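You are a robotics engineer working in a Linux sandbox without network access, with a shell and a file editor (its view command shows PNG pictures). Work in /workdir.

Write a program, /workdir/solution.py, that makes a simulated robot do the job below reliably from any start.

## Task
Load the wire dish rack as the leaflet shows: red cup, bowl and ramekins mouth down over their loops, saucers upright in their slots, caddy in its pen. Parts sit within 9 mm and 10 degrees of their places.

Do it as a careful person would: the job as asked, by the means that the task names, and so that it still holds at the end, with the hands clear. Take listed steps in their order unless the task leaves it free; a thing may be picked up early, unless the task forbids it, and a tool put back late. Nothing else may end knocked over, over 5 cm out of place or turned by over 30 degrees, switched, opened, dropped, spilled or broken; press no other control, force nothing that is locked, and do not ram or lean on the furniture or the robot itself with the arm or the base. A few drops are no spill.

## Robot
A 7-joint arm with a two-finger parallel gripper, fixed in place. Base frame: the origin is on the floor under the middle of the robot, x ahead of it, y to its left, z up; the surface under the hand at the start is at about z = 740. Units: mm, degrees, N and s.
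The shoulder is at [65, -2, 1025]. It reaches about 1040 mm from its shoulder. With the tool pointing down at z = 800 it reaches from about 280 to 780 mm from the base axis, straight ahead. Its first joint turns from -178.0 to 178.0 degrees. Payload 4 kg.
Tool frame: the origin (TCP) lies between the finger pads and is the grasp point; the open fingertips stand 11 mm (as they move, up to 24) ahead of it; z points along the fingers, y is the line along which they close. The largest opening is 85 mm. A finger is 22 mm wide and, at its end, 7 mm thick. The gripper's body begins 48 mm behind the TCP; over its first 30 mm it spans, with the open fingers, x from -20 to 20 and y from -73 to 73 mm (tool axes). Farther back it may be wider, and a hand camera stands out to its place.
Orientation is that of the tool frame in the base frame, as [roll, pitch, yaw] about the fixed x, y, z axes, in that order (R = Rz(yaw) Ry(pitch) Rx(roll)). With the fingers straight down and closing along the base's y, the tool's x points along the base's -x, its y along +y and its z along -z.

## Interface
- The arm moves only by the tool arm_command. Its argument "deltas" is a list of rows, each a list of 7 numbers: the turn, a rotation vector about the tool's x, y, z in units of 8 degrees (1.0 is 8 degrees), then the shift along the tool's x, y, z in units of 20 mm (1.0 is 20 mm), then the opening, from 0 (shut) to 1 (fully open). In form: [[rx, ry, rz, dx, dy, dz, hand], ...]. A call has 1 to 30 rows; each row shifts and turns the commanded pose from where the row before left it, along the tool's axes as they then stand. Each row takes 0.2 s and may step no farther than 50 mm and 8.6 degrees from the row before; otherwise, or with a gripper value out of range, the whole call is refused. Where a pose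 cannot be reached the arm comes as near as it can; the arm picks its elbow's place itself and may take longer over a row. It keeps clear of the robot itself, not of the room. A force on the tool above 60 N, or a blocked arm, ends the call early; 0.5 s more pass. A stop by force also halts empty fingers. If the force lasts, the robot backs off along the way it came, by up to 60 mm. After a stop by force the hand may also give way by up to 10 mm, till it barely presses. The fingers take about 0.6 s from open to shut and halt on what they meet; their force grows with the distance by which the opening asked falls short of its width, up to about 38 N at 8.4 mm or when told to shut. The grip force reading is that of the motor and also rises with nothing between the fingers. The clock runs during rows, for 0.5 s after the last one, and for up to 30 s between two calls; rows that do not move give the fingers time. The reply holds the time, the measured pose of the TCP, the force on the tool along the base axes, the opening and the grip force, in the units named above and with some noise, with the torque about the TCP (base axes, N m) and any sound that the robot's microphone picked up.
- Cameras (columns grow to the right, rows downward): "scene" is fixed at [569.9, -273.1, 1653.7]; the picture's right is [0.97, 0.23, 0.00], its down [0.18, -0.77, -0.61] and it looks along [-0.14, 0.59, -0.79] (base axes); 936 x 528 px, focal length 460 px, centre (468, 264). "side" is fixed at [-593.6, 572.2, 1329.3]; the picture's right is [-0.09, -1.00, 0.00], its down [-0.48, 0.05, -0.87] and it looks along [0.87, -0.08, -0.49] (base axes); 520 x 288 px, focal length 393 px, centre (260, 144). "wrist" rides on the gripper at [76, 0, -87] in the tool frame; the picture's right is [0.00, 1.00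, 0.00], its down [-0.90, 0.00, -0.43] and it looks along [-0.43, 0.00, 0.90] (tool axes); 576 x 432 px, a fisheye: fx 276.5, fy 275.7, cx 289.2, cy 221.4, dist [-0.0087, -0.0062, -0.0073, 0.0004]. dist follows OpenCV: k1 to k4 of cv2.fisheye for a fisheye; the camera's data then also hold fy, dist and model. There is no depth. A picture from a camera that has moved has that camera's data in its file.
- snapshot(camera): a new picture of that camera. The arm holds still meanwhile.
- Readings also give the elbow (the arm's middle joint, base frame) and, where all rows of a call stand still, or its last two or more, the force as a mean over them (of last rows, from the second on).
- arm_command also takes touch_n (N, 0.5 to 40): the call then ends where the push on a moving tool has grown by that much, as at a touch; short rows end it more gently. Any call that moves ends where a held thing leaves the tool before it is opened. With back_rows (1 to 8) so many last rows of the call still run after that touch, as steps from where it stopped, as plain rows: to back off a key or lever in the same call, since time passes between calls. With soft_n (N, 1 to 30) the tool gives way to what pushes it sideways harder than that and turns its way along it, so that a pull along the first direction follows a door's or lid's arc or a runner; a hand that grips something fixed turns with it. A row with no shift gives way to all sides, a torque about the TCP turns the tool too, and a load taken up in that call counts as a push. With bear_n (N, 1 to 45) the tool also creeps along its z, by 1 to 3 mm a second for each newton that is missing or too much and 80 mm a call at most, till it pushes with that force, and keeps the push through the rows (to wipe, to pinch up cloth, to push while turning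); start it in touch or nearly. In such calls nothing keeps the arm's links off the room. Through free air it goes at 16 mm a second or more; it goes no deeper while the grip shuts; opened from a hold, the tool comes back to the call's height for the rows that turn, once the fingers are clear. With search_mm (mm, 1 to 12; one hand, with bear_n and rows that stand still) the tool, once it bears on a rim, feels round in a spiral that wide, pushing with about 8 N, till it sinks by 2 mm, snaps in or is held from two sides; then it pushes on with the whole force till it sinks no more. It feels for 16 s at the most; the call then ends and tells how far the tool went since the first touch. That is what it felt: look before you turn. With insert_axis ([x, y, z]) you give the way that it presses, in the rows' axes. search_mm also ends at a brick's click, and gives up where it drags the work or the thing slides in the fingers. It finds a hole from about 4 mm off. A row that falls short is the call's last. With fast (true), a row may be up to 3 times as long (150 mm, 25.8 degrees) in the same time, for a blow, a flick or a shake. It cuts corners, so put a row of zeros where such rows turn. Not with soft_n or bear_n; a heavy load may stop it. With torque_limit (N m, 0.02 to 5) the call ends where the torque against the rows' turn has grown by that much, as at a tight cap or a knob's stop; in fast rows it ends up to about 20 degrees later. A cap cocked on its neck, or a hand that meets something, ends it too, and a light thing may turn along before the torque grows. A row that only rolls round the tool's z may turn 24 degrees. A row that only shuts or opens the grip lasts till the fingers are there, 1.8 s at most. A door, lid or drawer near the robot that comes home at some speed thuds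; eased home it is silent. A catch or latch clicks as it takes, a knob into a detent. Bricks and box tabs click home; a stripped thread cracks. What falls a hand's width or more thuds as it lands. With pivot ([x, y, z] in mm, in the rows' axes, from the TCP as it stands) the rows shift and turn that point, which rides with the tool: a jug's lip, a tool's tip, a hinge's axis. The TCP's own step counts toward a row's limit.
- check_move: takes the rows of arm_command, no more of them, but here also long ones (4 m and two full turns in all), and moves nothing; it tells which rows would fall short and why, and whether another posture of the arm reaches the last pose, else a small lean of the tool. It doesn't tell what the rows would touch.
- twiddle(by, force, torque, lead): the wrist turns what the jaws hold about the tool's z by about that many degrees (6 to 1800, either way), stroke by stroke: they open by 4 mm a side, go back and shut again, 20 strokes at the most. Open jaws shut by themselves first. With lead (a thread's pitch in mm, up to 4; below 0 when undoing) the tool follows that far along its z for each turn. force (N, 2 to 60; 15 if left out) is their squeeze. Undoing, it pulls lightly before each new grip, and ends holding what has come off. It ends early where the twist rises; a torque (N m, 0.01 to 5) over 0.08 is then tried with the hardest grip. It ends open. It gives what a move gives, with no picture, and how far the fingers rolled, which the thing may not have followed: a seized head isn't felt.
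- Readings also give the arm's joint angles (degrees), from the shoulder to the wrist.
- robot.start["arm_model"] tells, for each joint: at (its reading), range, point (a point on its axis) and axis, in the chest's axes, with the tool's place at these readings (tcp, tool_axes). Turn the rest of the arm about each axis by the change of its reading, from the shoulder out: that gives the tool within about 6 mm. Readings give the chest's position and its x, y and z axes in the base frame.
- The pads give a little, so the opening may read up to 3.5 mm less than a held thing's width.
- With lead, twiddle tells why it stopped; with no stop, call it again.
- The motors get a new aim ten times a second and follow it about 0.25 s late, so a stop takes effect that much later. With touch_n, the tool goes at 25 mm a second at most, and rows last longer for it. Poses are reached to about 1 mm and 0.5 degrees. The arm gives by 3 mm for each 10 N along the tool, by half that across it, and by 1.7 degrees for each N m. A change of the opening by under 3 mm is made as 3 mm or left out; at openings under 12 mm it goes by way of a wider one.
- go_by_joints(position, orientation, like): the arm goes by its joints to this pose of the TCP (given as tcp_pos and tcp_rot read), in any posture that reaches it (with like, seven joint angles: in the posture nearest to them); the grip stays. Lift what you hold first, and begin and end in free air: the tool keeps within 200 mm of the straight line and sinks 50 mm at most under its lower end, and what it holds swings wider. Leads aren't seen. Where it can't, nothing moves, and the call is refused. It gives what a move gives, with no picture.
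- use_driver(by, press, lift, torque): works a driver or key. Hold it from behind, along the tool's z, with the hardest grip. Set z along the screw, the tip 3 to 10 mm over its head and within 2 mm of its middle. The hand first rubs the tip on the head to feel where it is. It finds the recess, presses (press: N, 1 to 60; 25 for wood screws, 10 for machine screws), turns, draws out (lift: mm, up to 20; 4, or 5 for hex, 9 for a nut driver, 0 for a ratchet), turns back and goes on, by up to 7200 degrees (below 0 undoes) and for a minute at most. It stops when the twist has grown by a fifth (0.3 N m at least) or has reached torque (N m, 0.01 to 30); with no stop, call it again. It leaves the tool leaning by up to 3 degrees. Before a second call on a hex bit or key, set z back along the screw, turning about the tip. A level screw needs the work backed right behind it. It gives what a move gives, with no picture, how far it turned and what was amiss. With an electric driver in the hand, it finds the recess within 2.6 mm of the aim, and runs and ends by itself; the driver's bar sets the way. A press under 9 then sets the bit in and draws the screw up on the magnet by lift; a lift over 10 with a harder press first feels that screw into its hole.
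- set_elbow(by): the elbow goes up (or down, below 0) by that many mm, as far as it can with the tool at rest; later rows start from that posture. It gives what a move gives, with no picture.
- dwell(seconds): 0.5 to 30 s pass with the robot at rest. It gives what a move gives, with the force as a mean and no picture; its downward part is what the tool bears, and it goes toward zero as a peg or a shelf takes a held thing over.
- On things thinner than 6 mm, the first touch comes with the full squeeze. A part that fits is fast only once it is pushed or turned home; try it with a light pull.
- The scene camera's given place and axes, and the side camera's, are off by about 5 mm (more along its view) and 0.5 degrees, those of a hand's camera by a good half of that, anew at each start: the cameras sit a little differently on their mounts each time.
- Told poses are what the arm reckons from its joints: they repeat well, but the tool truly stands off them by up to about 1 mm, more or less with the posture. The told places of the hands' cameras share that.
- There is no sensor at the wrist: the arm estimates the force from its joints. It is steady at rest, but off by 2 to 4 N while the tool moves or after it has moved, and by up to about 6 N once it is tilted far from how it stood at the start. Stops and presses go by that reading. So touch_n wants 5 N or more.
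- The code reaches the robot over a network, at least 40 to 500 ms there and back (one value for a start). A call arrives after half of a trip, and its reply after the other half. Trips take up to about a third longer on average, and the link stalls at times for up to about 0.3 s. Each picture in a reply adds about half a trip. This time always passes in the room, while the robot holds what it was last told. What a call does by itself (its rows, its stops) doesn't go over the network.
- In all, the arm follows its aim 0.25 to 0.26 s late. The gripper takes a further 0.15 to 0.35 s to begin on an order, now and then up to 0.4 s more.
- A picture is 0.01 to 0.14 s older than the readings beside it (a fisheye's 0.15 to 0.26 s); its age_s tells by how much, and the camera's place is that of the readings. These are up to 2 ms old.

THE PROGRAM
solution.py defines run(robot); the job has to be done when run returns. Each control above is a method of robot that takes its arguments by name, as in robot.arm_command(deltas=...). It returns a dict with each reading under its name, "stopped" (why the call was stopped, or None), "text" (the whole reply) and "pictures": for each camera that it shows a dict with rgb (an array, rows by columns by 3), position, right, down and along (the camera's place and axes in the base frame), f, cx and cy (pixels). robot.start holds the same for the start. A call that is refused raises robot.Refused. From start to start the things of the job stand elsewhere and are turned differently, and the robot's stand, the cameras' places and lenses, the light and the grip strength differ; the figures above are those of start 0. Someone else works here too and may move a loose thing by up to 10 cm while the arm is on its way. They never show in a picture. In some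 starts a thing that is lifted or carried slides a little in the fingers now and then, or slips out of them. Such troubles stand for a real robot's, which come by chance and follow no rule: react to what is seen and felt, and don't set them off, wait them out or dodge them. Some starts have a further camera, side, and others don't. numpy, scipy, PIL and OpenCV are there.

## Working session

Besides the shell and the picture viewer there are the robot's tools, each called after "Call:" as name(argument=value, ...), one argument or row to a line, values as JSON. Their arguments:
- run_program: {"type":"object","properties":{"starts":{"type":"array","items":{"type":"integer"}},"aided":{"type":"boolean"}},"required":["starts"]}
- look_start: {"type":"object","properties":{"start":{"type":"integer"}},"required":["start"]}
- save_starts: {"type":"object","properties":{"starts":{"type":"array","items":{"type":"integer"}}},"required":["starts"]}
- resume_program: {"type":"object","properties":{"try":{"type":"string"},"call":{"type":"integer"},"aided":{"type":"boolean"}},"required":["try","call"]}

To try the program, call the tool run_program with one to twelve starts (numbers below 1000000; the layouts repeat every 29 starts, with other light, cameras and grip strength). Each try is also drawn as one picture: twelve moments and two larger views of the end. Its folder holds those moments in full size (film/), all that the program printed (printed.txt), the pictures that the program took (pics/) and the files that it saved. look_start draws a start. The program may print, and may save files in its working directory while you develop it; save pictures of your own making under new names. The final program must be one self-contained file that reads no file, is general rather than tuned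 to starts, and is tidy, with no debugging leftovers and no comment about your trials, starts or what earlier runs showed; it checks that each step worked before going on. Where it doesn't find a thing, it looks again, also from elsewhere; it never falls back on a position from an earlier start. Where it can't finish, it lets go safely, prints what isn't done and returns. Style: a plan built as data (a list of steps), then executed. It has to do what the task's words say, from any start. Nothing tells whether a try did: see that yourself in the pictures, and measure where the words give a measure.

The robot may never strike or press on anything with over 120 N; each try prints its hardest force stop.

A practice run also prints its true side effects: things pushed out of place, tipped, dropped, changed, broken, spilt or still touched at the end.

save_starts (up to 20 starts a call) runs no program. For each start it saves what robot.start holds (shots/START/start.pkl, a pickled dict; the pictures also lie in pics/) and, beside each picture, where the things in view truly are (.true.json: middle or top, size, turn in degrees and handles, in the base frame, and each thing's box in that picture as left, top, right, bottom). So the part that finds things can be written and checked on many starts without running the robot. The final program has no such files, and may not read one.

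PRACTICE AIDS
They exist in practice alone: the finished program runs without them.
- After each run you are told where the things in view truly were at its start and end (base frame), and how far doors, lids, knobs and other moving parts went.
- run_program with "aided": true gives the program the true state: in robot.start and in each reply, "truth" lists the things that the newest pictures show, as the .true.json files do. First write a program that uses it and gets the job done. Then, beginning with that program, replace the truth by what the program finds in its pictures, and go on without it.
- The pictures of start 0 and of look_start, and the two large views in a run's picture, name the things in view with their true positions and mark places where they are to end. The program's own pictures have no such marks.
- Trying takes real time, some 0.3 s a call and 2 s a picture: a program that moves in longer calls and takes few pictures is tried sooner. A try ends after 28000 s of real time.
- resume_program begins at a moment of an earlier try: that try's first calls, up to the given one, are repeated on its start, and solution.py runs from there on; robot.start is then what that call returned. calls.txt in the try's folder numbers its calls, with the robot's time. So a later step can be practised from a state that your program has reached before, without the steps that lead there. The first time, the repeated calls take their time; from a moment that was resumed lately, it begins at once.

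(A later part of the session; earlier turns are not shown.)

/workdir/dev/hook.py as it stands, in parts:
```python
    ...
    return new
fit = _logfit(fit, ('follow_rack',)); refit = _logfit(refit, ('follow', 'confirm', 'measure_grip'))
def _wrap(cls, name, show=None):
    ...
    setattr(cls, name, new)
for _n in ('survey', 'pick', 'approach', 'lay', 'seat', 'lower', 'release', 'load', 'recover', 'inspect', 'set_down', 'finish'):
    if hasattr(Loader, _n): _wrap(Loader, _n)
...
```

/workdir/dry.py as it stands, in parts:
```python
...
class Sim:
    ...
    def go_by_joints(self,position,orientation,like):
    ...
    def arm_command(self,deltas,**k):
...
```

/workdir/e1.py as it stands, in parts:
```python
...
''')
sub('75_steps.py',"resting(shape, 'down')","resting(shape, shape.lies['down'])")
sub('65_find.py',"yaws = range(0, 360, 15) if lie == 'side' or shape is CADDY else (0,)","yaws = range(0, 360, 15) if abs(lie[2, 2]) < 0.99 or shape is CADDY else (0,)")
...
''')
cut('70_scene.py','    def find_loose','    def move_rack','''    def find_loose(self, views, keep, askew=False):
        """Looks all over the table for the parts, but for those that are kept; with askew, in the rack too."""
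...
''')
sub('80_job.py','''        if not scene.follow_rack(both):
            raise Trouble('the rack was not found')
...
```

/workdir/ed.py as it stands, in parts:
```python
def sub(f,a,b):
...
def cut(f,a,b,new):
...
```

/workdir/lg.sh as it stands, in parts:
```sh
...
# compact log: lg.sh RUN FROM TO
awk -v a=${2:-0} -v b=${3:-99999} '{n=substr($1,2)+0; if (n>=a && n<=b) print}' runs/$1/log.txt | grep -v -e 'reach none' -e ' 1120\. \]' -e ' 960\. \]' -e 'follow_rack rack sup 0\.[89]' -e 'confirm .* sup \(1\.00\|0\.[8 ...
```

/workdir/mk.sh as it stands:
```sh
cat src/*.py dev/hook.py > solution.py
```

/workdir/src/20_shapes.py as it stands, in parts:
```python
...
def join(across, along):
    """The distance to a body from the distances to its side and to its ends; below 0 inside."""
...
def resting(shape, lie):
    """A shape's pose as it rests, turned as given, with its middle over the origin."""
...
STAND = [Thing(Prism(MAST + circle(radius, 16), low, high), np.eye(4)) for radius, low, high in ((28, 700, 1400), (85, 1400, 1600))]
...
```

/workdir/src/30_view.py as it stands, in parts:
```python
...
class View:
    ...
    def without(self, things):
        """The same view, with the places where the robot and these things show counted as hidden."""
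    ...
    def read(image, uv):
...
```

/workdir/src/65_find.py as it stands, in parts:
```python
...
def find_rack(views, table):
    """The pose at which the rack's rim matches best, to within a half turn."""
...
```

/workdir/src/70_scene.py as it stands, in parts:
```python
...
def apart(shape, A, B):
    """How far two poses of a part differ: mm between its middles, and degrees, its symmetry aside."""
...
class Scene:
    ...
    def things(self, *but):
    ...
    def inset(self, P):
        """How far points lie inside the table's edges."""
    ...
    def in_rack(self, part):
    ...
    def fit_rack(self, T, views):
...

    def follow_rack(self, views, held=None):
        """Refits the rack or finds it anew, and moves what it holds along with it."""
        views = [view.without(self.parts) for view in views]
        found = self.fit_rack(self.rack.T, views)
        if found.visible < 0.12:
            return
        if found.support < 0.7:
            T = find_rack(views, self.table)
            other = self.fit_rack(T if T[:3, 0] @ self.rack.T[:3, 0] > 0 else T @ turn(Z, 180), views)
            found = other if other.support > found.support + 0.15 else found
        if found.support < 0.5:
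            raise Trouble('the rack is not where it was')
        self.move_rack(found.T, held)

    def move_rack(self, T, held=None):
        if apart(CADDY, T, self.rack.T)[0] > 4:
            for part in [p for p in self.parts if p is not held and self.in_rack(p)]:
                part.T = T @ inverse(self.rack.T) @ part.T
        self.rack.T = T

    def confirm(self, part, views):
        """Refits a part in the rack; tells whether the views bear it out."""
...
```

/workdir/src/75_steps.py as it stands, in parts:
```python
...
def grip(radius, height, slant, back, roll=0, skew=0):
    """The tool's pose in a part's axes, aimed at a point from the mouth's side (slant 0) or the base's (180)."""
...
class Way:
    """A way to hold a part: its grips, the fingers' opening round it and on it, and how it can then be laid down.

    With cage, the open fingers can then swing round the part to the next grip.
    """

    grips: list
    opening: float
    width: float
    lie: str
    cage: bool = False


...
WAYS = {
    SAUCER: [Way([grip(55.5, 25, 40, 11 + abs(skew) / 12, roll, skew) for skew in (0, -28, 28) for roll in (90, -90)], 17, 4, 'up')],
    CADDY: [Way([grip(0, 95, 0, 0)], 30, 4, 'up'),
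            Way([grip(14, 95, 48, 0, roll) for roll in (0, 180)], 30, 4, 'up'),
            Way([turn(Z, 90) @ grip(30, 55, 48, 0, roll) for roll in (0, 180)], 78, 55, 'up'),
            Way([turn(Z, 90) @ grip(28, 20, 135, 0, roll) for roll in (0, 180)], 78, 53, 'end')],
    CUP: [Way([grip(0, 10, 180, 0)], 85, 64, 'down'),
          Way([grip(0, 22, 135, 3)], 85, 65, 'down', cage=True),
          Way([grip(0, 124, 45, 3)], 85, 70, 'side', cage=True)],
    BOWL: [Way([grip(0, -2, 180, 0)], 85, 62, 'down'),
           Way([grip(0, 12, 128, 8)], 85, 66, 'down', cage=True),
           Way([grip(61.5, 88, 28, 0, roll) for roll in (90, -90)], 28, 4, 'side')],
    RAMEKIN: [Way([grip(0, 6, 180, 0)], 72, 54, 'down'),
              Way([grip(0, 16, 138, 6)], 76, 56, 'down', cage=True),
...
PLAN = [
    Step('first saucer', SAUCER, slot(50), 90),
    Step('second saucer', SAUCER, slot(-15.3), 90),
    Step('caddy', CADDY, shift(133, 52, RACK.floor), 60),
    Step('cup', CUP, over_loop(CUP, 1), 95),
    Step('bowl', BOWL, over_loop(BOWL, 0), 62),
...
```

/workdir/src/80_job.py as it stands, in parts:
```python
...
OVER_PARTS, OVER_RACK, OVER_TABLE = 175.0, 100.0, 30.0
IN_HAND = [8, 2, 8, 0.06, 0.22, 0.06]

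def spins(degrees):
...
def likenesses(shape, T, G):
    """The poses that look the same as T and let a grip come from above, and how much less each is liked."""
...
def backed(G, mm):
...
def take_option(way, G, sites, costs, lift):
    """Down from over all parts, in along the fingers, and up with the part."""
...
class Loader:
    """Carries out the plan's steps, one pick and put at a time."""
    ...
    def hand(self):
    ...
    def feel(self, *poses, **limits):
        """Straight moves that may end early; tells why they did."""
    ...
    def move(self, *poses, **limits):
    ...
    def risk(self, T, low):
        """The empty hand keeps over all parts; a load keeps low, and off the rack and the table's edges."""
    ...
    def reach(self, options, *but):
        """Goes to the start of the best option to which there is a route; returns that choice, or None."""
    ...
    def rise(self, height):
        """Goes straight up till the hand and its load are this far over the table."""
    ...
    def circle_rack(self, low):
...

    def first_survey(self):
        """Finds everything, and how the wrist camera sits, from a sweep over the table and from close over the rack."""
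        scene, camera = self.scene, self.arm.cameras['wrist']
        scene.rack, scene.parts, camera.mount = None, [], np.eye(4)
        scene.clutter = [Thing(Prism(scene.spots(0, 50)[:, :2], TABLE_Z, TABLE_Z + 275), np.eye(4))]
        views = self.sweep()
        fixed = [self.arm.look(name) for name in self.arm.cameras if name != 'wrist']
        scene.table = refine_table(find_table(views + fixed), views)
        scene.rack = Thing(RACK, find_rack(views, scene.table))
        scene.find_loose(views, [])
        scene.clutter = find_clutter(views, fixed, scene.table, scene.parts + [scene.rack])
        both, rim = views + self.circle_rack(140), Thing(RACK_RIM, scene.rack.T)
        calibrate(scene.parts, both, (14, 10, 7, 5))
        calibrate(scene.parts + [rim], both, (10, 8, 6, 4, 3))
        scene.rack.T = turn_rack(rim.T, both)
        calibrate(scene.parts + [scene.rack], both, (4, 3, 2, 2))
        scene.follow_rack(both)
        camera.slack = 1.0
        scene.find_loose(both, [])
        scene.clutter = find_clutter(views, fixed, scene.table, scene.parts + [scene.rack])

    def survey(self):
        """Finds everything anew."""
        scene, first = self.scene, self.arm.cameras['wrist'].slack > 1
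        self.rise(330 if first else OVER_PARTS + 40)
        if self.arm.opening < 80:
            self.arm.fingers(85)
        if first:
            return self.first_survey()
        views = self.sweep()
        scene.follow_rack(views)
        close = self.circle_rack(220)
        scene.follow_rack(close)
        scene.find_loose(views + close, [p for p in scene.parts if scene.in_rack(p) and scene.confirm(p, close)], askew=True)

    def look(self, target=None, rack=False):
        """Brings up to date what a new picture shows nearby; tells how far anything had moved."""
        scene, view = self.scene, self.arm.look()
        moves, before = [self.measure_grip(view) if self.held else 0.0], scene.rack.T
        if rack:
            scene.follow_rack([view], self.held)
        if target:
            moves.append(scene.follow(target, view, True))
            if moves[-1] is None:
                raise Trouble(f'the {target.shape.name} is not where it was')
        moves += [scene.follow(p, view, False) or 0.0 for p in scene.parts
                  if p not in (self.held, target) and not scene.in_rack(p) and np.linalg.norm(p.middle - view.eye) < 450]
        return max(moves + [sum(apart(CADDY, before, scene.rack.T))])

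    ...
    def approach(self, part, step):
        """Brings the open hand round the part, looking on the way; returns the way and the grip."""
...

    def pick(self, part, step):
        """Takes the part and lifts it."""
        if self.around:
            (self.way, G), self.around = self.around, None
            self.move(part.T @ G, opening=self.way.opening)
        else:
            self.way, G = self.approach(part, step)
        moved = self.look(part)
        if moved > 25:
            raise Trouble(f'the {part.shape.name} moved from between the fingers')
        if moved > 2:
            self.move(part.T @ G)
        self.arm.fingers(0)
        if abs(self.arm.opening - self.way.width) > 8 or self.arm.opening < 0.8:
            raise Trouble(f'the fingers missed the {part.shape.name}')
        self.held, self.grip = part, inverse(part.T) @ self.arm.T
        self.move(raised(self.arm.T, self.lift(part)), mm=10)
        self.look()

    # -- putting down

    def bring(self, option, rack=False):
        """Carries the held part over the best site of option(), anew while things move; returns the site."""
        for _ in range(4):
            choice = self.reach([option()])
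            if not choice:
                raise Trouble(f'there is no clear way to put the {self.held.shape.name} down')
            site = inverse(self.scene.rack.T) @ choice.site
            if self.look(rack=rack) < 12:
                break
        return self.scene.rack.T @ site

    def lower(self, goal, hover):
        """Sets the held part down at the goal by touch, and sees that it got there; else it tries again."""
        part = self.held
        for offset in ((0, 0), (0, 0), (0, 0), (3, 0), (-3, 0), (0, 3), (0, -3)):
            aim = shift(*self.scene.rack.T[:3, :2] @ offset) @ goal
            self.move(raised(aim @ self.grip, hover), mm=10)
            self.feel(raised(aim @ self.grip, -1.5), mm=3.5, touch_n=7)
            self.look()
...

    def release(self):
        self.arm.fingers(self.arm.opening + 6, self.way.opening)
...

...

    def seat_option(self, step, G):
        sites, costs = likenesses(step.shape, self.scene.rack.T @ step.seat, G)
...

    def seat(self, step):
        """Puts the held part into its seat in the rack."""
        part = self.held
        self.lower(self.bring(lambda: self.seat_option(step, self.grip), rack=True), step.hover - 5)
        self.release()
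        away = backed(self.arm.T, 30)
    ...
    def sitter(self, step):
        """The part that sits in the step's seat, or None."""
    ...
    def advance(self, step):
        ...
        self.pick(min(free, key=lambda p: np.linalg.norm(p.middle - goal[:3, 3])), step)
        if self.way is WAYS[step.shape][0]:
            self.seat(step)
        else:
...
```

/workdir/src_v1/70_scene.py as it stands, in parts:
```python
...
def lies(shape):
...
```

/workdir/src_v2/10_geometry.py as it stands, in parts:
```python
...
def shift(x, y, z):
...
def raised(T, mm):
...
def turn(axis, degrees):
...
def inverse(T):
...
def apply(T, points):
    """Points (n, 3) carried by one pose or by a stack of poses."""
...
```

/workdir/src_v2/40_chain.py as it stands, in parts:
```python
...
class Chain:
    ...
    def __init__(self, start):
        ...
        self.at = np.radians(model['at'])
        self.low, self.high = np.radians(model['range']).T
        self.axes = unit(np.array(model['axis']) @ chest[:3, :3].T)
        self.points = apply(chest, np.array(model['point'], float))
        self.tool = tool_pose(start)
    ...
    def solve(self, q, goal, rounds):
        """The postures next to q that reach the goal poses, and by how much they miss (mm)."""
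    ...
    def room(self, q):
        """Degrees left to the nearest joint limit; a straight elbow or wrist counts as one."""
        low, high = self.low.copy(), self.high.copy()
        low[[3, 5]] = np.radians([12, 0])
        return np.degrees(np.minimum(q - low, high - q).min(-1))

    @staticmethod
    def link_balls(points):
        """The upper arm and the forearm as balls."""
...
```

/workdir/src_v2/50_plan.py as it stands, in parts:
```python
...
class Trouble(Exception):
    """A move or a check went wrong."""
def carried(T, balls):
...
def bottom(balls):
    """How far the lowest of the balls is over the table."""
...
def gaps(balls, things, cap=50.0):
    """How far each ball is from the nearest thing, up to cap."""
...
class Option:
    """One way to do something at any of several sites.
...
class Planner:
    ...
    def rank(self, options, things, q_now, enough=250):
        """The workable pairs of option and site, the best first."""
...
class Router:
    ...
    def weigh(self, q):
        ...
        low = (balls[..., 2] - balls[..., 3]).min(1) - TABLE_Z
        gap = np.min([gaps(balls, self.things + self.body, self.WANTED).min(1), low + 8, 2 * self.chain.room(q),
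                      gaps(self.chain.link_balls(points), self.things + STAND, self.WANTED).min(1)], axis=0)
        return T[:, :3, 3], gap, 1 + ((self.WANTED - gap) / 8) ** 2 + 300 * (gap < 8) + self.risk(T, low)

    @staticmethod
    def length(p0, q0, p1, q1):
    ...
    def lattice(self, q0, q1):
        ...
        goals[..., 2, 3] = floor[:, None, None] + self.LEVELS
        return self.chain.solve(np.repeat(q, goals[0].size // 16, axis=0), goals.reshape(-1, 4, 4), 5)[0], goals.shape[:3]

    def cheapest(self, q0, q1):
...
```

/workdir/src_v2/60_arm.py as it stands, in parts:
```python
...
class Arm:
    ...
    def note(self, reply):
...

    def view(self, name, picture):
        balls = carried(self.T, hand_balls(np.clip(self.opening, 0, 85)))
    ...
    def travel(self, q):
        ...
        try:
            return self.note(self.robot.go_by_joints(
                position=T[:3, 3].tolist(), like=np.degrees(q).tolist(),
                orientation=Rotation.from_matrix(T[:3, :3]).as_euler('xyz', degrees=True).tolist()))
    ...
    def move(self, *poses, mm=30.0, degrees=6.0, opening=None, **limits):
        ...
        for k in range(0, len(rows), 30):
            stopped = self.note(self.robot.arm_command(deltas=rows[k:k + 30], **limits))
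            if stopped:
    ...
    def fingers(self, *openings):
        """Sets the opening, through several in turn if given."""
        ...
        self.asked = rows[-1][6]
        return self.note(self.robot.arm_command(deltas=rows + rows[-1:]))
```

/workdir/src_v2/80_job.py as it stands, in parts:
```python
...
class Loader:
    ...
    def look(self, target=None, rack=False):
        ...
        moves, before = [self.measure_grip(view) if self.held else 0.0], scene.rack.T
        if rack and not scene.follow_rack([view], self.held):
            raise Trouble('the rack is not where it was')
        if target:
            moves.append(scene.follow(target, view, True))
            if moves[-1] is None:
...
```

```bash
cd /workdir; grep -h -m2 'follow_rack' runs/009*/log.txt | awk '{printf "%s ", $6}'; echo; cat > e2.py <<'E'
from ed import *
cut('70_scene.py','    def follow_rack','    def move_rack','''    def follow_rack(self, views, held=None):
        """Refits the rack, and moves what it holds along with it; several views can find it anew. Tells if it was found."""
        views = [view.without(self.parts) for view in views]
        found = self.fit_rack(self.rack.T, views)
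        if found.visible < 0.12:
            return True
        if found.support < 0.7 and len(views) > 1:
            T = find_rack(views, self.table)
            other = self.fit_rack(T if T[:3, 0] @ self.rack.T[:3, 0] > 0 else T @ turn(Z, 180), views)
            found = other if other.support > found.support + 0.15 else found
        if found.support >= 0.5:
            self.move_rack(found.T, held)
        return found.support >= 0.5

''')
sub('75_steps.py','''    With cage, the open fingers can then swing round the part to the next grip.
''','''    Between two ways that span the part, the open fingers can swing round it from one grip to the other.
''')
sub('75_steps.py','cage: bool = False','spans: bool = False')
s=open('src/75_steps.py').read().replace('cage=True','spans=True')
for a in ("85, 64, 'down')","85, 62, 'down')","72, 54, 'down')"): assert a in s; s=s.replace(a,a[:-1]+', spans=True)')
open('src/75_steps.py','w').write(s)

# router: keep to the joints' ranges; only things bar a route
sub('50_plan.py','''        gap = np.min([gaps(balls, self.things + self.body, self.WANTED).min(1), low + 8, 2 * self.chain.room(q),
                      gaps(self.chain.link_balls(points), self.things + STAND, self.WANTED).min(1)], axis=0)
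        return T[:, :3, 3], gap, 1 + ((self.WANTED - gap) / 8) ** 2 + 300 * (gap < 8) + self.risk(T, low)
''','''        gap = np.min([gaps(balls, self.things + self.body, self.WANTED).min(1), low + 8,
                      gaps(self.chain.link_balls(points), self.things + STAND, self.WANTED).min(1)], axis=0)
        tight = np.minimum(gap, np.maximum(8, 2 * self.chain.room(q)))
        return T[:, :3, 3], gap, 1 + ((self.WANTED - tight) / 8) ** 2 + 300 * (gap < 8) + self.risk(T, low)
''')
sub('50_plan.py','''        return self.chain.solve(np.repeat(q, goals[0].size // 16, axis=0), goals.reshape(-1, 4, 4), 5)[0], goals.shape[:3]
''','''        q = self.chain.solve(np.repeat(q, goals[0].size // 16, axis=0), goals.reshape(-1, 4, 4), 5)[0]
        return np.clip(q, self.chain.low + 0.08, self.chain.high - 0.08), goals.shape[:3]
''')
sub('40_chain.py','''        self.low, self.high = np.radians(model['range']).T
''','''        self.low, self.high = np.radians(model['range']).T
        self.low[[3, 5]] = np.radians([12, 0])
''')
sub('40_chain.py','''        low, high = self.low.copy(), self.high.copy()
        low[[3, 5]] = np.radians([12, 0])
        return np.degrees(np.minimum(q - low, high - q).min(-1))
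''','''        return np.degrees(np.minimum(q - self.low, self.high - q).min(-1))
''')

# arm: any refusal is a reason for stopping
sub('60_arm.py','''    def view(self''','''    def order(self, control, **arguments):
        """Gives a move; returns why it ended early, or None."""
        try:
            return self.note(control(**arguments))
        except self.robot.Refused as refusal:
            return f'the robot refused a move: {refusal}'

    def view(self''')
cut('60_arm.py','        try:\n            return self.note(self.robot.go_by_joints(','    def move','''        return self.order(self.robot.go_by_joints, position=T[:3, 3].tolist(), like=np.degrees(q).tolist(),
                          orientation=Rotation.from_matrix(T[:3, :3]).as_euler('xyz', degrees=True).tolist())

''')
sub('60_arm.py','self.note(self.robot.arm_command(deltas=rows[k:k + 30], **limits))','self.order(self.robot.arm_command, deltas=rows[k:k + 30], **limits)')
sub('60_arm.py','return self.note(self.robot.arm_command(deltas=rows + rows[-1:]))','self.order(self.robot.arm_command, deltas=rows + rows[-1:])')

J='80_job.py'
sub(J,"IN_HAND = [","CAMERA_IN_TOOL = np.array([76.0, 0, -87])\nIN_HAND = [")
sub(J,'''        scene.follow_rack(both)
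''','''        if scene.fit_rack(scene.rack.T, both).support < 0.62:
            raise Trouble('the rack was not found')
''')
sub(J,'''        scene.follow_rack(views)
        close = self.circle_rack(220)
        scene.follow_rack(close)
''','''        scene.follow_rack(views)
        close = self.look_over_rack()
''')
sub(J,'''    def first_survey(self):''','''    def look_over_rack(self):
        """Finds the rack from three sides; returns the views."""
        views = self.circle_rack(220)
        if not self.scene.follow_rack(views, self.held):
            raise Trouble('the rack was not found')
        return views

    def first_survey(self):''')
sub(J,'''        if rack:
            scene.follow_rack([view], self.held)
''','''        if rack and not scene.follow_rack([view], self.held):
            self.look_over_rack()
            return math.inf
''')
cut(J,'    def pick(self','    def lower(self','''    def pick(self, part, step):
        """Takes the part and lifts it; one that slides toward the fingertips is put back, for a new grip."""
        if self.around:
            (self.way, G), self.around = self.around, None
            self.move(part.T @ G, opening=self.way.opening)
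        else:
            self.way, G = self.approach(part, step)
        moved = self.look(part)
        if moved > 25:
            raise Trouble(f'the {part.shape.name} moved from between the fingers')
        if moved > 2:
            self.move(part.T @ G)
        self.arm.fingers(0)
        if abs(self.arm.opening - self.way.width) > 8 or self.arm.opening < 0.8:
            raise Trouble(f'the fingers missed the {part.shape.name}')
        site, lift = part.T, self.lift(part)
        self.held, self.grip = part, inverse(site) @ self.arm.T
        self.move(raised(self.arm.T, lift), mm=10)
        self.look()
        mm, degrees = apart(part.shape, part.T, raised(site, lift))
        if mm > 13 and degrees < 12:
            print(f'The {part.shape.name} slid in the fingers; putting it back for a new grip.')
            self.touch_down()
            self.leave(site, self.way if self.way.spans else None)

    # -- putting down

    def bring(self, option, rack=False):
        """Carries the held part over the best site of option(), anew while things move; returns the site, or None."""
        for _ in range(5):
            choice = self.reach([option()])
            if not choice:
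                return None
            site = inverse(self.scene.rack.T) @ choice.site
            if self.look(rack=rack) < 12:
                return self.scene.rack.T @ site
        raise Trouble(f'the {self.held.shape.name} does not keep still')

''')
cut(J,'    def release(self','    def seat_option','''    def touch_down(self):
        """Lowers the held part onto whatever is under it."""
        self.feel(raised(self.arm.T, -bottom(carried(self.arm.T, self.hand())) - 3), mm=3.5, touch_n=7)

    def release(self):
        self.arm.fingers(self.arm.opening + 6, self.way.opening)
        self.held = None

    def leave(self, site, way):
        """Lets go of the part at this site; for a next way, the open hand keeps round it so that it cannot roll off."""
        part = self.held
        self.release()
        part.T = site
        self.look(part)
        if way:
            self.around = (way, way.grips[0])
        else:
            self.move(backed(self.arm.T, 45))

    def lay_option(self, laid, after, stay):
        """The free spots of the table at which the held part can be laid down in plain sight and taken the next way."""
        part, scene, N = self.held, self.scene, after.grips[0]
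        spots = scene.spots(part.shape.radius + 50, 30)
        spots = spots[gaps(np.c_[spots + 10 * Z, np.zeros(len(spots))], scene.things(part), 200) > part.shape.radius + 15]
        poses = spins(range(0, 360, 20)) @ laid
        sites = np.concatenate([shift(*spot) @ poses for spot in spots])
        costs = np.linalg.norm(spots - part.middle, axis=1) / 150 + 5 * np.maximum(0, 1 - scene.inset(spots) / 180) ** 2
        costs = np.repeat(costs, len(poses))
        margin = np.vstack([part.shape.hull, apply(self.grip, np.linspace(CAMERA_IN_TOOL, np.zeros(3), 6))])
        margin = np.c_[margin, np.full(len(margin), 20)]
        path = [(self.grip, OVER_TABLE), (self.grip, 0)]
        if stay:
            return Option(path + [(N, 0), (N, OVER_TABLE)], max(self.way.opening, after.opening), sites, costs, margin)
        if after is not self.way:
            take = take_option(after, N, sites, costs, OVER_TABLE)
            takes = self.planner.rank([take], scene.things(part), self.arm.q, len(sites) * 3)
            takes = {take.site.tobytes(): take for take in reversed(takes)}.values()
            sites, costs = np.reshape([take.site for take in takes], (-1, 4, 4)), np.array([take.cost for take in takes])
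        return Option(path + [(backed(self.grip, 45), 0), (backed(self.grip, 45), 80)], self.way.opening, sites, costs, margin)

    def lay(self, go_on):
        """Lays the held part on the table as its way says or, failing that, as it can; with go_on, the hand may stay."""
        shape = self.held.shape
        for lie in dict.fromkeys([self.way.lie] + [way.lie for way in WAYS[shape]] + ['up']):
            laid = resting(shape, shape.lies[lie])
            after = next(way for way in WAYS[shape] if len(likenesses(shape, laid, way.grips[0])[0]))
            stay = go_on and self.way.spans and after.spans
            site = self.bring(lambda: self.lay_option(laid, after, stay))
            if site is not None:
                self.lower(site, OVER_TABLE - 5)
                return self.leave(site, after if stay else None)
        raise Trouble(f'there is no clear way to put the {shape.name} down')

''')
sub(J,'''        self.lower(self.bring(lambda: self.seat_option(step, self.grip), rack=True), step.hover - 5)
''','''        site = self.bring(lambda: self.seat_option(step, self.grip), rack=True)
        if site is None:
            raise Trouble(f'there is no clear way to the seat of the {step.name}')
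        self.lower(site, step.hover - 5)
''')
cut(J,'        if self.way is WAYS[step.shape][0]:\n            self.seat',None,'''        if self.held and self.way is WAYS[step.shape][0]:
            self.seat(step)
        elif self.held:
            self.lay(go_on=True)

    def get_clear(self):
        """Lays down what is held, and takes the open hand back and up."""
        self.around = None
        if self.held:
            self.rise(self.lift(self.held))
            self.look()
            self.lay(go_on=False)
        else:
            if self.arm.asked == 0:
                self.arm.fingers(self.way.opening)
            if bottom(carried(self.arm.T, self.hand())) < OVER_PARTS - 20:
                self.feel(backed(self.arm.T, 55), mm=10)
        self.rise(OVER_PARTS)

    def recover(self, trouble):
        """Frees the hand and finds everything anew; a part that cannot be laid down is set down where it is."""
        for attempt in range(5):
            print(f'Looking again: {trouble}')
            try:
                if self.held and attempt > 2:
                    self.touch_down()
                    self.release()
                self.get_clear()
                return self.survey()
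            except Trouble as further:
                trouble = further
        raise trouble

    def attempt(self, action, *arguments):
        """Does something, and recovers if it goes wrong; tells whether it went well."""
        try:
            action(*arguments)
            return True
        except Trouble as trouble:
            self.recover(trouble)
            return False

    def load(self, step):
        troubles = 0
        for _ in range(20):
            if self.sitter(step) or troubles > 5:
                return
            troubles += not self.attempt(self.advance, step)

    def inspect(self):
        """Sees from three sides that what is in the rack is still in its place."""
        self.around = None
        views = self.look_over_rack()
        for part in self.scene.parts:
            if self.scene.in_rack(part) and not self.scene.confirm(part, views):
                raise Trouble(f'the {part.shape.name} is not where it was in the rack')

    def undone(self):
        return [step.name for step in PLAN if not self.sitter(step)]

    def work(self):
        self.attempt(self.survey)
        for _ in range(2):
            for step in PLAN:
                self.load(step)
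            self.attempt(self.inspect)
            if not self.undone():
                return

    def withdraw(self):
        """Leaves the hand empty and high over everything."""
        if self.held:
            self.arm.move(raised(self.arm.T, -bottom(carried(self.arm.T, self.hand())) - 3), mm=3.5, touch_n=7)
            self.release()
            self.feel(backed(self.arm.T, 45), mm=10)
        self.rise(300)


def run(robot):
    loader = Loader(robot)
    try:
        loader.work()
    except Trouble as trouble:
        print(f'Giving up: {trouble}')
    loader.withdraw()
    print('Not done: ' + ', '.join(loader.undone()) if loader.undone() else 'The rack is loaded.')
''')
# touch_down does not mind a lost part
sub(J,'''        self.feel(raised(self.arm.T, -bottom(carried(self.arm.T, self.hand())) - 3), mm=3.5, touch_n=7)
''','''        self.arm.move(raised(self.arm.T, -bottom(carried(self.arm.T, self.hand())) - 3), mm=3.5, touch_n=7)
''')
sub(J,'''            self.arm.move(raised(self.arm.T, -bottom(carried(self.arm.T, self.hand())) - 3), mm=3.5, touch_n=7)
            self.release()
            self.feel''','''            self.touch_down()
            self.release()
            self.feel''')
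E
python e2.py; sed -i "s/'set_down', 'finish'/'touch_down', 'look_over_rack', 'withdraw'/; s/('follow_rack',)/('fit_rack',)/" dev/hook.py; sed -i 's/follow_rack rack/fit_rack rack/' lg.sh; sed -n 60,80p dry.py
```

```text
0.97 0.87 0.97 0.89 0.97 0.89 0.98 0.88 0.98 0.90 0.97 0.90 0.96 0.88 0.94 0.89 0.98 0.88 0.95 0.84 0.96 0.86 0.97 0.87 
        if c: out.append(f'{c.cost:.0f}'+(f'^{sim.high/10:.0f}' if sim.high else '')); sim.high=0
        elif a[0]: out.append(f'[-{len(L.planner.rank(a[0],L.scene.things(L.held,*a[1:]),L.arm.q))}]')
        return c
    L.reach=rc
    for step in PLAN:
        out.append('|'+step.shape.name[:3])
        try:
            for k in range(6):
                if not L.sitter(step): L.advance(step)
            if not L.sitter(step): raise Trouble('loop')
        except Trouble as e:
            out.append('FAIL '+str(e))
            part=L.held or [p for p in L.scene.parts if p.shape is step.shape and not L.scene.in_rack(p)][0]
            part.T=L.scene.rack.T@step.seat; L.held=None; L.around=None; L.rise(300)
    print(n,' '.join(out),f'room {sim.room:.0f} gap {sim.gap:.0f} edge {sim.edge:.0f} calls {sim.calls} travel {sim.travel:.0f} t {time.time()-t0:.0f} slow {slow[0]:.1f}',flush=True)
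```

```bash
cd /workdir; (python dry.py $(seq 0 2 28) > o1.txt 2>&1 &  python dry.py $(seq 1 2 27) > o2.txt 2>&1; wait); cat o1.txt o2.txt | sed -e 's/\[-0\] //g' | awk '{m=0; for(i=2;i<=NF;i++){ if($i=="room")break; v=$i+0; if(v>m)m=v}; s=""; for(;i<=NF;i++) s=s" "$i; print $1, "maxcost", m, (index($0,"FAIL")?$0:s)}' | cut -c1-260
```

```text
0 maxcost 7  room 7 gap 9 edge 104 calls 75 travel 2340 t 17 slow 1.4
2 maxcost 3  room 13 gap 13 edge 105 calls 72 travel 2370 t 11 slow 0.9
4 maxcost 3  room 6 gap 11 edge 113 calls 68 travel 2460 t 12 slow 0.8
6 maxcost 7  room 8 gap 14 edge 100 calls 76 travel 2216 t 18 slow 1.7
8 maxcost 7  room 10 gap 11 edge 96 calls 74 travel 2117 t 19 slow 2.2
10 maxcost 3  room 9 gap 13 edge 112 calls 74 travel 2251 t 18 slow 1.5
12 maxcost 3  room 12 gap 15 edge 118 calls 71 travel 2151 t 16 slow 1.2
14 maxcost 3  room 9 gap 13 edge 61 calls 76 travel 2340 t 14 slow 1.2
16 maxcost 2  room 12 gap 13 edge 124 calls 76 travel 2157 t 11 slow 0.9
18 maxcost 4  room 13 gap 13 edge 81 calls 73 travel 2105 t 11 slow 0.6
20 maxcost 5  room 6 gap 9 edge 116 calls 76 travel 2252 t 11 slow 1.0
22 maxcost 6  room 9 gap 14 edge 85 calls 72 travel 2156 t 14 slow 1.3
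24 maxcost 6  room 10 gap 14 edge 62 calls 76 travel 2014 t 12 slow 0.9
26 maxcost 3  room 8 gap 8 edge 126 calls 64 travel 2488 t 12 slow 0.9
28 maxcost 2  room 8 gap 13 edge 79 calls 79 travel 2152 t 10 slow 0.5
1 maxcost 2  room 11 gap 13 edge 94 calls 76 travel 2209 t 12 slow 0.9
3 maxcost 2  room 13 gap 13 edge 95 calls 74 travel 2083 t 10 slow 0.6
5 maxcost 2  room 13 gap 13 edge 58 calls 75 travel 2168 t 10 slow 0.7
7 maxcost 7  room 12 gap 14 edge 106 calls 86 travel 2104 t 18 slow 1.8
9 maxcost 10  room 11 gap 13 edge 36 calls 69 travel 2100 t 17 slow 1.0
11 maxcost 3  room 12 gap 14 edge 115 calls 65 travel 2179 t 15 slow 1.1
13 maxcost 3  room 15 gap 15 edge 112 calls 73 travel 2195 t 15 slow 0.9
15 maxcost 5  room 7 gap 7 edge 96 calls 83 travel 2042 t 20 slow 2.2
17 maxcost 2  room 10 gap 12 edge 83 calls 73 travel 2058 t 14 slow 0.9
19 maxcost 4  room 12 gap 13 edge 134 calls 72 travel 2066 t 11 slow 0.8
21 maxcost 3  room 8 gap 14 edge 114 calls 69 travel 2338 t 11 slow 0.7
23 maxcost 8  room 7 gap 9 edge 83 calls 71 travel 2538 t 11 slow 0.7
25 maxcost 6  room 10 gap 13 edge 108 calls 82 travel 2152 t 13 slow 1.3
27 maxcost 5  room 12 gap 14 edge 82 calls 73 travel 2378 t 15 slow 1.5
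```

```bash
cd /workdir; sh mk.sh; python -c "import solution" && rm -f log.txt; rm -rf runs/00[3457]_*/pics runs/008*/pics runs/009*/pics
```

```text
(no output)
```

Call:
run_program(
  starts=[31,33,35,37,39,40,42,43,45,46,49,51],
  aided=true,
)

```text
start 31: the program ran to its end; ended at 593 s after 338 calls; force stops 0; side effects: none; picture: runs/010_start31/film.png
truly, at the start (base frame, mm): wire dish rack middle [403.0, -205.0, 782.0], turned -88.0 degrees; red cup middle [554.0, 156.0, 813.0], turned -34.0 degrees; red bowl middle [545.0, 312.0, 785.0], turned -58.0 degrees; red ramekin middle [312.0, 49.0, 761.0], turned -147.0 degrees; red saucer middle [286.0, -501.0, 753.0], turned 60.0 degrees; red ramekin middle [335.0, 198.0, 761.0], turned 173.0 degrees; red saucer middle [502.0, -515.0, 753.0], turned 138.0 degrees; spoon caddy middle [275.0, 320.0, 789.0], turned 126.0 degrees; rack leaflet middle [772.0, -75.0, 873.0], turned -90.0 degrees
truly, at the end (base frame, mm): wire dish rack middle [403.0, -205.0, 782.0], turned -88.0 degrees; red cup middle [470.0, -75.0, 825.0], turned 100.0 degrees; red bowl middle [350.0, -104.0, 797.0], turned -37.0 degrees; red ramekin middle [328.0, -232.0, 773.0], turned -139.0 degrees; red saucer middle [454.0, -189.0, 808.0], turned -178.0 degrees; red ramekin middle [334.0, -323.0, 773.0], turned 132.0 degrees; red saucer middle [456.0, -253.0, 807.0], turned -176.0 degrees; spoon caddy middle [460.0, -336.0, 801.0], turned 93.0 degrees; rack leaflet middle [772.0, -75.0, 873.0], turned -90.0 degrees
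Looking again: the saucer slipped out of the fingers
The rack is loaded.

start 33: the program ran to its end; ended at 491 s after 298 calls; force stops 0; side effects: none; picture: runs/010_start33/film.png
truly, at the start (base frame, mm): wire dish rack middle [413.0, -86.0, 782.0], turned 89.0 degrees; red cup middle [596.0, 275.0, 813.0], turned -59.0 degrees; red bowl middle [613.0, 466.0, 785.0], turned -1.0 degrees; red ramekin middle [344.0, 242.0, 761.0], turned -154.0 degrees; red saucer middle [326.0, -379.0, 753.0], turned 45.0 degrees; red ramekin middle [355.0, 334.0, 761.0], turned -177.0 degrees; red saucer middle [507.0, -381.0, 753.0], turned 137.0 degrees; spoon caddy middle [362.0, 419.0, 789.0], turned -98.0 degrees; rack leaflet middle [675.0, -40.0, 873.0], turned -88.0 degrees
truly, at the end (base frame, mm): wire dish rack middle [413.0, -86.0, 782.0], turned 89.0 degrees; red cup middle [336.0, -211.0, 825.0], turned 174.0 degrees; red bowl middle [461.0, -191.0, 797.0], turned -90.0 degrees; red ramekin middle [488.0, -62.0, 773.0], turned 91.0 degrees; red saucer middle [363.0, -34.0, 808.0], turned -4.0 degrees; red ramekin middle [490.0, 28.0, 773.0], turned 174.0 degrees; red saucer middle [361.0, -99.0, 808.0], turned 4.0 degrees; spoon caddy middle [362.0, 48.0, 801.0], turned -91.0 degrees; rack leaflet middle [675.0, -40.0, 873.0], turned -88.0 degrees
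The rack is loaded.

start 35: the program ran to its end; ended at 515 s after 321 calls; force stops 0; side effects: none; picture: runs/010_start35/film.png
truly, at the start (base frame, mm): wire dish rack middle [472.0, 287.0, 782.0], turned -39.0 degrees; red cup middle [374.0, 582.0, 813.0], turned -41.0 degrees; red bowl middle [272.0, 810.0, 785.0], turned 49.0 degrees; red ramekin middle [220.0, 400.0, 761.0], turned -142.0 degrees; red saucer middle [620.0, -30.0, 753.0], turned 87.0 degrees; red ramekin middle [154.0, 500.0, 761.0], turned -124.0 degrees; red saucer middle [717.0, 114.0, 753.0], turned -42.0 degrees; spoon caddy middle [19.0, 523.0, 789.0], turned -4.0 degrees
truly, at the end (base frame, mm): wire dish rack middle [472.0, 287.0, 782.0], turned -39.0 degrees; red cup middle [422.0, 422.0, 825.0], turned -6.0 degrees; red bowl middle [362.0, 315.0, 797.0], turned -145.0 degrees; red ramekin middle [444.0, 212.0, 773.0], turned -156.0 degrees; red saucer middle [495.0, 338.0, 808.0], turned -168.0 degrees; red ramekin middle [513.0, 156.0, 773.0], turned 117.0 degrees; red saucer middle [545.0, 297.0, 807.0], turned 53.0 degrees; spoon caddy middle [607.0, 243.0, 801.0], turned -39.0 degrees; rack leaflet middle [710.0, 468.0, 873.0], turned -38.0 degrees
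The rack is loaded.

start 37: the program ran to its end; ended at 531 s after 307 calls; force stops 0; side effects: none; picture: runs/010_start37/film.png
truly, at the start (base frame, mm): wire dish rack middle [439.0, 242.0, 782.0], turned -40.0 degrees; red cup middle [173.0, 602.0, 813.0], turned -112.0 degrees; red bowl middle [242.0, 846.0, 785.0], turned 50.0 degrees; red ramekin middle [195.0, 378.0, 761.0], turned -135.0 degrees; red saucer middle [601.0, -12.0, 753.0], turned -156.0 degrees; red ramekin middle [124.0, 502.0, 761.0], turned -121.0 degrees; red saucer middle [734.0, 115.0, 753.0], turned 150.0 degrees; spoon caddy middle [-8.0, 555.0, 789.0], turned 109.0 degrees
truly, at the end (base frame, mm): wire dish rack middle [439.0, 242.0, 782.0], turned -40.0 degrees; red cup middle [390.0, 379.0, 825.0], turned 87.0 degrees; red bowl middle [330.0, 271.0, 797.0], turned -140.0 degrees; red ramekin middle [410.0, 168.0, 773.0], turned -34.0 degrees; red saucer middle [463.0, 292.0, 808.0], turned -129.0 degrees; red ramekin middle [479.0, 109.0, 773.0], turned -168.0 degrees; red saucer middle [513.0, 250.0, 808.0], turned -131.0 degrees; spoon caddy middle [574.0, 196.0, 801.0], turned -40.0 degrees; rack leaflet middle [582.0, 594.0, 873.0], turned -55.0 degrees
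The rack is loaded.

start 39: the program ran to its end; ended at 587 s after 301 calls; force stops 0; side effects: none; picture: runs/010_start39/film.png
truly, at the start (base frame, mm): wire dish rack middle [470.0, -145.0, 782.0], turned -90.0 degrees; red cup middle [595.0, 94.0, 813.0], turned -175.0 degrees; red bowl middle [604.0, 259.0, 785.0], turned 57.0 degrees; red ramekin middle [405.0, 117.0, 761.0], turned 161.0 degrees; red saucer middle [344.0, -425.0, 753.0], turned -87.0 degrees; red ramekin middle [354.0, 206.0, 761.0], turned -159.0 degrees; red saucer middle [601.0, -446.0, 753.0], turned 25.0 degrees; spoon caddy middle [351.0, 336.0, 789.0], turned -74.0 degrees; rack leaflet middle [784.0, -124.0, 873.0], turned -79.0 degrees
truly, at the end (base frame, mm): wire dish rack middle [470.0, -145.0, 782.0], turned -90.0 degrees; red cup middle [544.0, -20.0, 825.0], turned 147.0 degrees; red bowl middle [423.0, -43.0, 797.0], turned 118.0 degrees; red ramekin middle [395.0, -170.0, 773.0], turned 113.0 degrees; red saucer middle [524.0, -131.0, 808.0], turned -2.0 degrees; red ramekin middle [394.0, -261.0, 773.0], turned -142.0 degrees; red saucer middle [520.0, -196.0, 808.0], turned 173.0 degrees; spoon caddy middle [521.0, -279.0, 801.0], turned -90.0 degrees; rack leaflet middle [784.0, -124.0, 873.0], turned -79.0 degrees
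The rack is loaded.

start 40: the program ran to its end; ended at 628 s after 372 calls; force stops 0; side effects: none; picture: runs/010_start40/film.png
truly, at the start (base frame, mm): wire dish rack middle [422.0, -154.0, 782.0], turned -94.0 degrees; red cup middle [477.0, 166.0, 813.0], turned 86.0 degrees; red bowl middle [709.0, 268.0, 785.0], turned -134.0 degrees; red ramekin middle [362.0, 112.0, 761.0], turned 177.0 degrees; red saucer middle [406.0, -485.0, 753.0], turned -121.0 degrees; red ramekin middle [371.0, 240.0, 761.0], turned 148.0 degrees; red saucer middle [579.0, -481.0, 753.0], turned -166.0 degrees; spoon caddy middle [334.0, 355.0, 789.0], turned -151.0 degrees; rack leaflet middle [816.0, -123.0, 873.0], turned -89.0 degrees
truly, at the end (base frame, mm): wire dish rack middle [422.0, -154.0, 782.0], turned -94.0 degrees; red cup middle [503.0, -33.0, 825.0], turned -52.0 degrees; red bowl middle [383.0, -49.0, 797.0], turned -60.0 degrees; red ramekin middle [344.0, -175.0, 773.0], turned 126.0 degrees; red saucer middle [470.0, -209.0, 808.0], turned -4.0 degrees; red ramekin middle [339.0, -264.0, 773.0], turned 141.0 degrees; red saucer middle [473.0, -144.0, 808.0], turned -166.0 degrees; spoon caddy middle [465.0, -292.0, 801.0], turned 86.0 degrees
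Looking again: the cup slipped out of the fingers
Looking again: the ramekin slipped out of the fingers
The ramekin slid in the fingers; putting it back for a new grip.
The rack is loaded.

start 42: the program ran to its end; ended at 539 s after 317 calls; force stops 0; side effects: none; picture: runs/010_start42/film.png
truly, at the start (base frame, mm): wire dish rack middle [422.0, -184.0, 782.0], turned -99.0 degrees; red cup middle [544.0, 121.0, 813.0], turned -78.0 degrees; red bowl middle [691.0, 307.0, 785.0], turned 2.0 degrees; red ramekin middle [416.0, 99.0, 761.0], turned 178.0 degrees; red saucer middle [363.0, -514.0, 753.0], turned 25.0 degrees; red ramekin middle [343.0, 201.0, 761.0], turned 170.0 degrees; red saucer middle [560.0, -528.0, 753.0], turned -127.0 degrees; spoon caddy middle [444.0, 322.0, 789.0], turned -91.0 degrees
truly, at the end (base frame, mm): wire dish rack middle [422.0, -184.0, 782.0], turned -99.0 degrees; red cup middle [513.0, -71.0, 825.0], turned 50.0 degrees; red bowl middle [389.0, -75.0, 797.0], turned 129.0 degrees; red ramekin middle [341.0, -197.0, 773.0], turned -97.0 degrees; red saucer middle [463.0, -242.0, 808.0], turned 167.0 degrees; red ramekin middle [331.0, -287.0, 773.0], turned 74.0 degrees; red saucer middle [476.0, -178.0, 807.0], turned -13.0 degrees; spoon caddy middle [452.0, -323.0, 801.0], turned -99.0 degrees; rack leaflet middle [747.0, -117.0, 873.0], turned -99.0 degrees
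The cup slid in the fingers; putting it back for a new grip.
The rack is loaded.

start 43: the program ran to its end; ended at 628 s after 364 calls; force stops 0; side effects: none; picture: runs/010_start43/film.png
truly, at the start (base frame, mm): wire dish rack middle [422.0, -175.0, 782.0], turned -88.0 degrees; red cup middle [299.0, 97.0, 813.0], turned 169.0 degrees; red bowl middle [566.0, 246.0, 785.0], turned -44.0 degrees; red ramekin middle [421.0, 73.0, 761.0], turned -172.0 degrees; red saucer middle [371.0, -536.0, 753.0], turned -90.0 degrees; red ramekin middle [390.0, 188.0, 761.0], turned 174.0 degrees; red saucer middle [600.0, -523.0, 753.0], turned -104.0 degrees; spoon caddy middle [391.0, 321.0, 789.0], turned 43.0 degrees
truly, at the end (base frame, mm): wire dish rack middle [422.0, -175.0, 782.0], turned -88.0 degrees; red cup middle [490.0, -47.0, 825.0], turned 92.0 degrees; red bowl middle [371.0, -75.0, 797.0], turned -38.0 degrees; red ramekin middle [347.0, -203.0, 773.0], turned 78.0 degrees; red saucer middle [475.0, -159.0, 808.0], turned 2.0 degrees; red ramekin middle [350.0, -293.0, 773.0], turned 150.0 degrees; red saucer middle [476.0, -224.0, 807.0], turned 2.0 degrees; spoon caddy middle [479.0, -306.0, 801.0], turned -88.0 degrees; rack leaflet middle [764.0, -102.0, 873.0], turned -93.0 degrees
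Looking again: the bowl slipped out of the fingers
Looking again: the bowl slipped out of the fingers
The rack is loaded.

start 45: the program ran to its end; ended at 708 s after 327 calls; force stops 0; side effects: none; picture: runs/010_start45/film.png
truly, at the start (base frame, mm): wire dish rack middle [436.0, -237.0, 782.0], turned -90.0 degrees; red cup middle [627.0, 49.0, 813.0], turned -7.0 degrees; red bowl middle [618.0, 239.0, 785.0], turned -8.0 degrees; red ramekin middle [384.0, 12.0, 761.0], turned -157.0 degrees; red saucer middle [373.0, -569.0, 753.0], turned -143.0 degrees; red ramekin middle [369.0, 113.0, 761.0], turned 162.0 degrees; red saucer middle [558.0, -583.0, 753.0], turned 1.0 degrees; spoon caddy middle [434.0, 282.0, 789.0], turned 160.0 degrees
truly, at the end (base frame, mm): wire dish rack middle [436.0, -237.0, 782.0], turned -90.0 degrees; red cup middle [509.0, -111.0, 825.0], turned 24.0 degrees; red bowl middle [387.0, -133.0, 797.0], turned 66.0 degrees; red ramekin middle [360.0, -262.0, 773.0], turned 54.0 degrees; red saucer middle [486.0, -223.0, 808.0], turned -3.0 degrees; red ramekin middle [358.0, -352.0, 773.0], turned 113.0 degrees; red saucer middle [488.0, -289.0, 808.0], turned 176.0 degrees; spoon caddy middle [486.0, -370.0, 801.0], turned 89.0 degrees; rack leaflet middle [719.0, -276.0, 873.0], turned -94.0 degrees
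Looking again: the saucer moved from between the fingers
The rack is loaded.

start 46: the program ran to its end; ended at 517 s after 306 calls; force stops 0; side effects: none; picture: runs/010_start46/film.png
truly, at the start (base frame, mm): wire dish rack middle [476.0, -163.0, 782.0], turned -91.0 degrees; red cup middle [519.0, 95.0, 813.0], turned 28.0 degrees; red bowl middle [597.0, 289.0, 785.0], turned -157.0 degrees; red ramekin middle [384.0, 142.0, 761.0], turned 157.0 degrees; red saucer middle [399.0, -482.0, 753.0], turned -8.0 degrees; red ramekin middle [367.0, 259.0, 761.0], turned -142.0 degrees; red saucer middle [599.0, -461.0, 753.0], turned -82.0 degrees; spoon caddy middle [399.0, 379.0, 789.0], turned 33.0 degrees; rack leaflet middle [794.0, -99.0, 873.0], turned -97.0 degrees
truly, at the end (base frame, mm): wire dish rack middle [476.0, -163.0, 782.0], turned -91.0 degrees; red cup middle [552.0, -40.0, 825.0], turned 172.0 degrees; red bowl middle [431.0, -58.0, 797.0], turned 136.0 degrees; red ramekin middle [399.0, -186.0, 773.0], turned -174.0 degrees; red saucer middle [528.0, -151.0, 808.0], turned 3.0 degrees; red ramekin middle [398.0, -276.0, 773.0], turned 71.0 degrees; red saucer middle [528.0, -216.0, 808.0], turned -3.0 degrees; spoon caddy middle [523.0, -297.0, 801.0], turned -91.0 degrees; rack leaflet middle [794.0, -99.0, 873.0], turned -97.0 degrees
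The rack is loaded.

start 49: the program ran to its end; ended at 546 s after 300 calls; force stops 0; side effects: none; picture: runs/010_start49/film.png
truly, at the start (base frame, mm): wire dish rack middle [437.0, -89.0, 782.0], turned -82.0 degrees; red cup middle [563.0, 182.0, 813.0], turned 22.0 degrees; red bowl middle [490.0, 354.0, 785.0], turned 110.0 degrees; red ramekin middle [313.0, 170.0, 761.0], turned 169.0 degrees; red saucer middle [346.0, -422.0, 753.0], turned -60.0 degrees; red ramekin middle [314.0, 292.0, 761.0], turned 179.0 degrees; red saucer middle [521.0, -431.0, 753.0], turned 111.0 degrees; spoon caddy middle [336.0, 409.0, 789.0], turned -35.0 degrees
truly, at the end (base frame, mm): wire dish rack middle [437.0, -89.0, 782.0], turned -82.0 degrees; red cup middle [491.0, 44.0, 825.0], turned -114.0 degrees; red bowl middle [374.0, 6.0, 797.0], turned 30.0 degrees; red ramekin middle [367.0, -126.0, 773.0], turned -155.0 degrees; red saucer middle [485.0, -68.0, 808.0], turned 8.0 degrees; red ramekin middle [381.0, -213.0, 773.0], turned 130.0 degrees; red saucer middle [497.0, -131.0, 807.0], turned -172.0 degrees; spoon caddy middle [508.0, -214.0, 801.0], turned -82.0 degrees; rack leaflet middle [713.0, -209.0, 873.0], turned -90.0 degrees
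The rack is loaded.

start 51: the program ran to its end; ended at 1020 s after 609 calls; force stops 0; side effects: none; picture: runs/010_start51/film.png
truly, at the start (base frame, mm): wire dish rack middle [378.0, 267.0, 782.0], turned 134.0 degrees; red cup middle [263.0, 637.0, 813.0], turned -97.0 degrees; red bowl middle [235.0, 820.0, 785.0], turned 126.0 degrees; red ramekin middle [188.0, 416.0, 761.0], turned -145.0 degrees; red saucer middle [580.0, 6.0, 753.0], turned -108.0 degrees; red ramekin middle [119.0, 547.0, 761.0], turned -146.0 degrees; red saucer middle [657.0, 167.0, 753.0], turned -48.0 degrees; spoon caddy middle [-10.0, 541.0, 789.0], turned -44.0 degrees
truly, at the end (base frame, mm): wire dish rack middle [378.0, 267.0, 782.0], turned 134.0 degrees; red cup middle [412.0, 127.0, 825.0], turned -133.0 degrees; red bowl middle [484.0, 226.0, 797.0], turned -139.0 degrees; red ramekin middle [415.0, 336.0, 773.0], turned -18.0 degrees; red saucer middle [351.0, 222.0, 807.0], turned -144.0 degrees; red ramekin middle [354.0, 403.0, 773.0], turned -81.0 degrees; red saucer middle [305.0, 269.0, 808.0], turned -139.0 degrees; spoon caddy middle [248.0, 328.0, 801.0], turned -47.0 degrees; rack leaflet middle [733.0, 417.0, 873.0], turned -60.0 degrees
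Looking again: the bowl slipped out of the fingers
Looking again: the robot refused a move: it found no way there; nothing moved
Looking again: the ramekin slipped out of the fingers
Looking again: the ramekin does not come down in its place
Looking again: the ramekin does not come down in its place
Looking again: the ramekin does not come down in its place
Looking again: the ramekin does not come down in its place
Looking again: the ramekin slipped out of the fingers
The rack is loaded.
```

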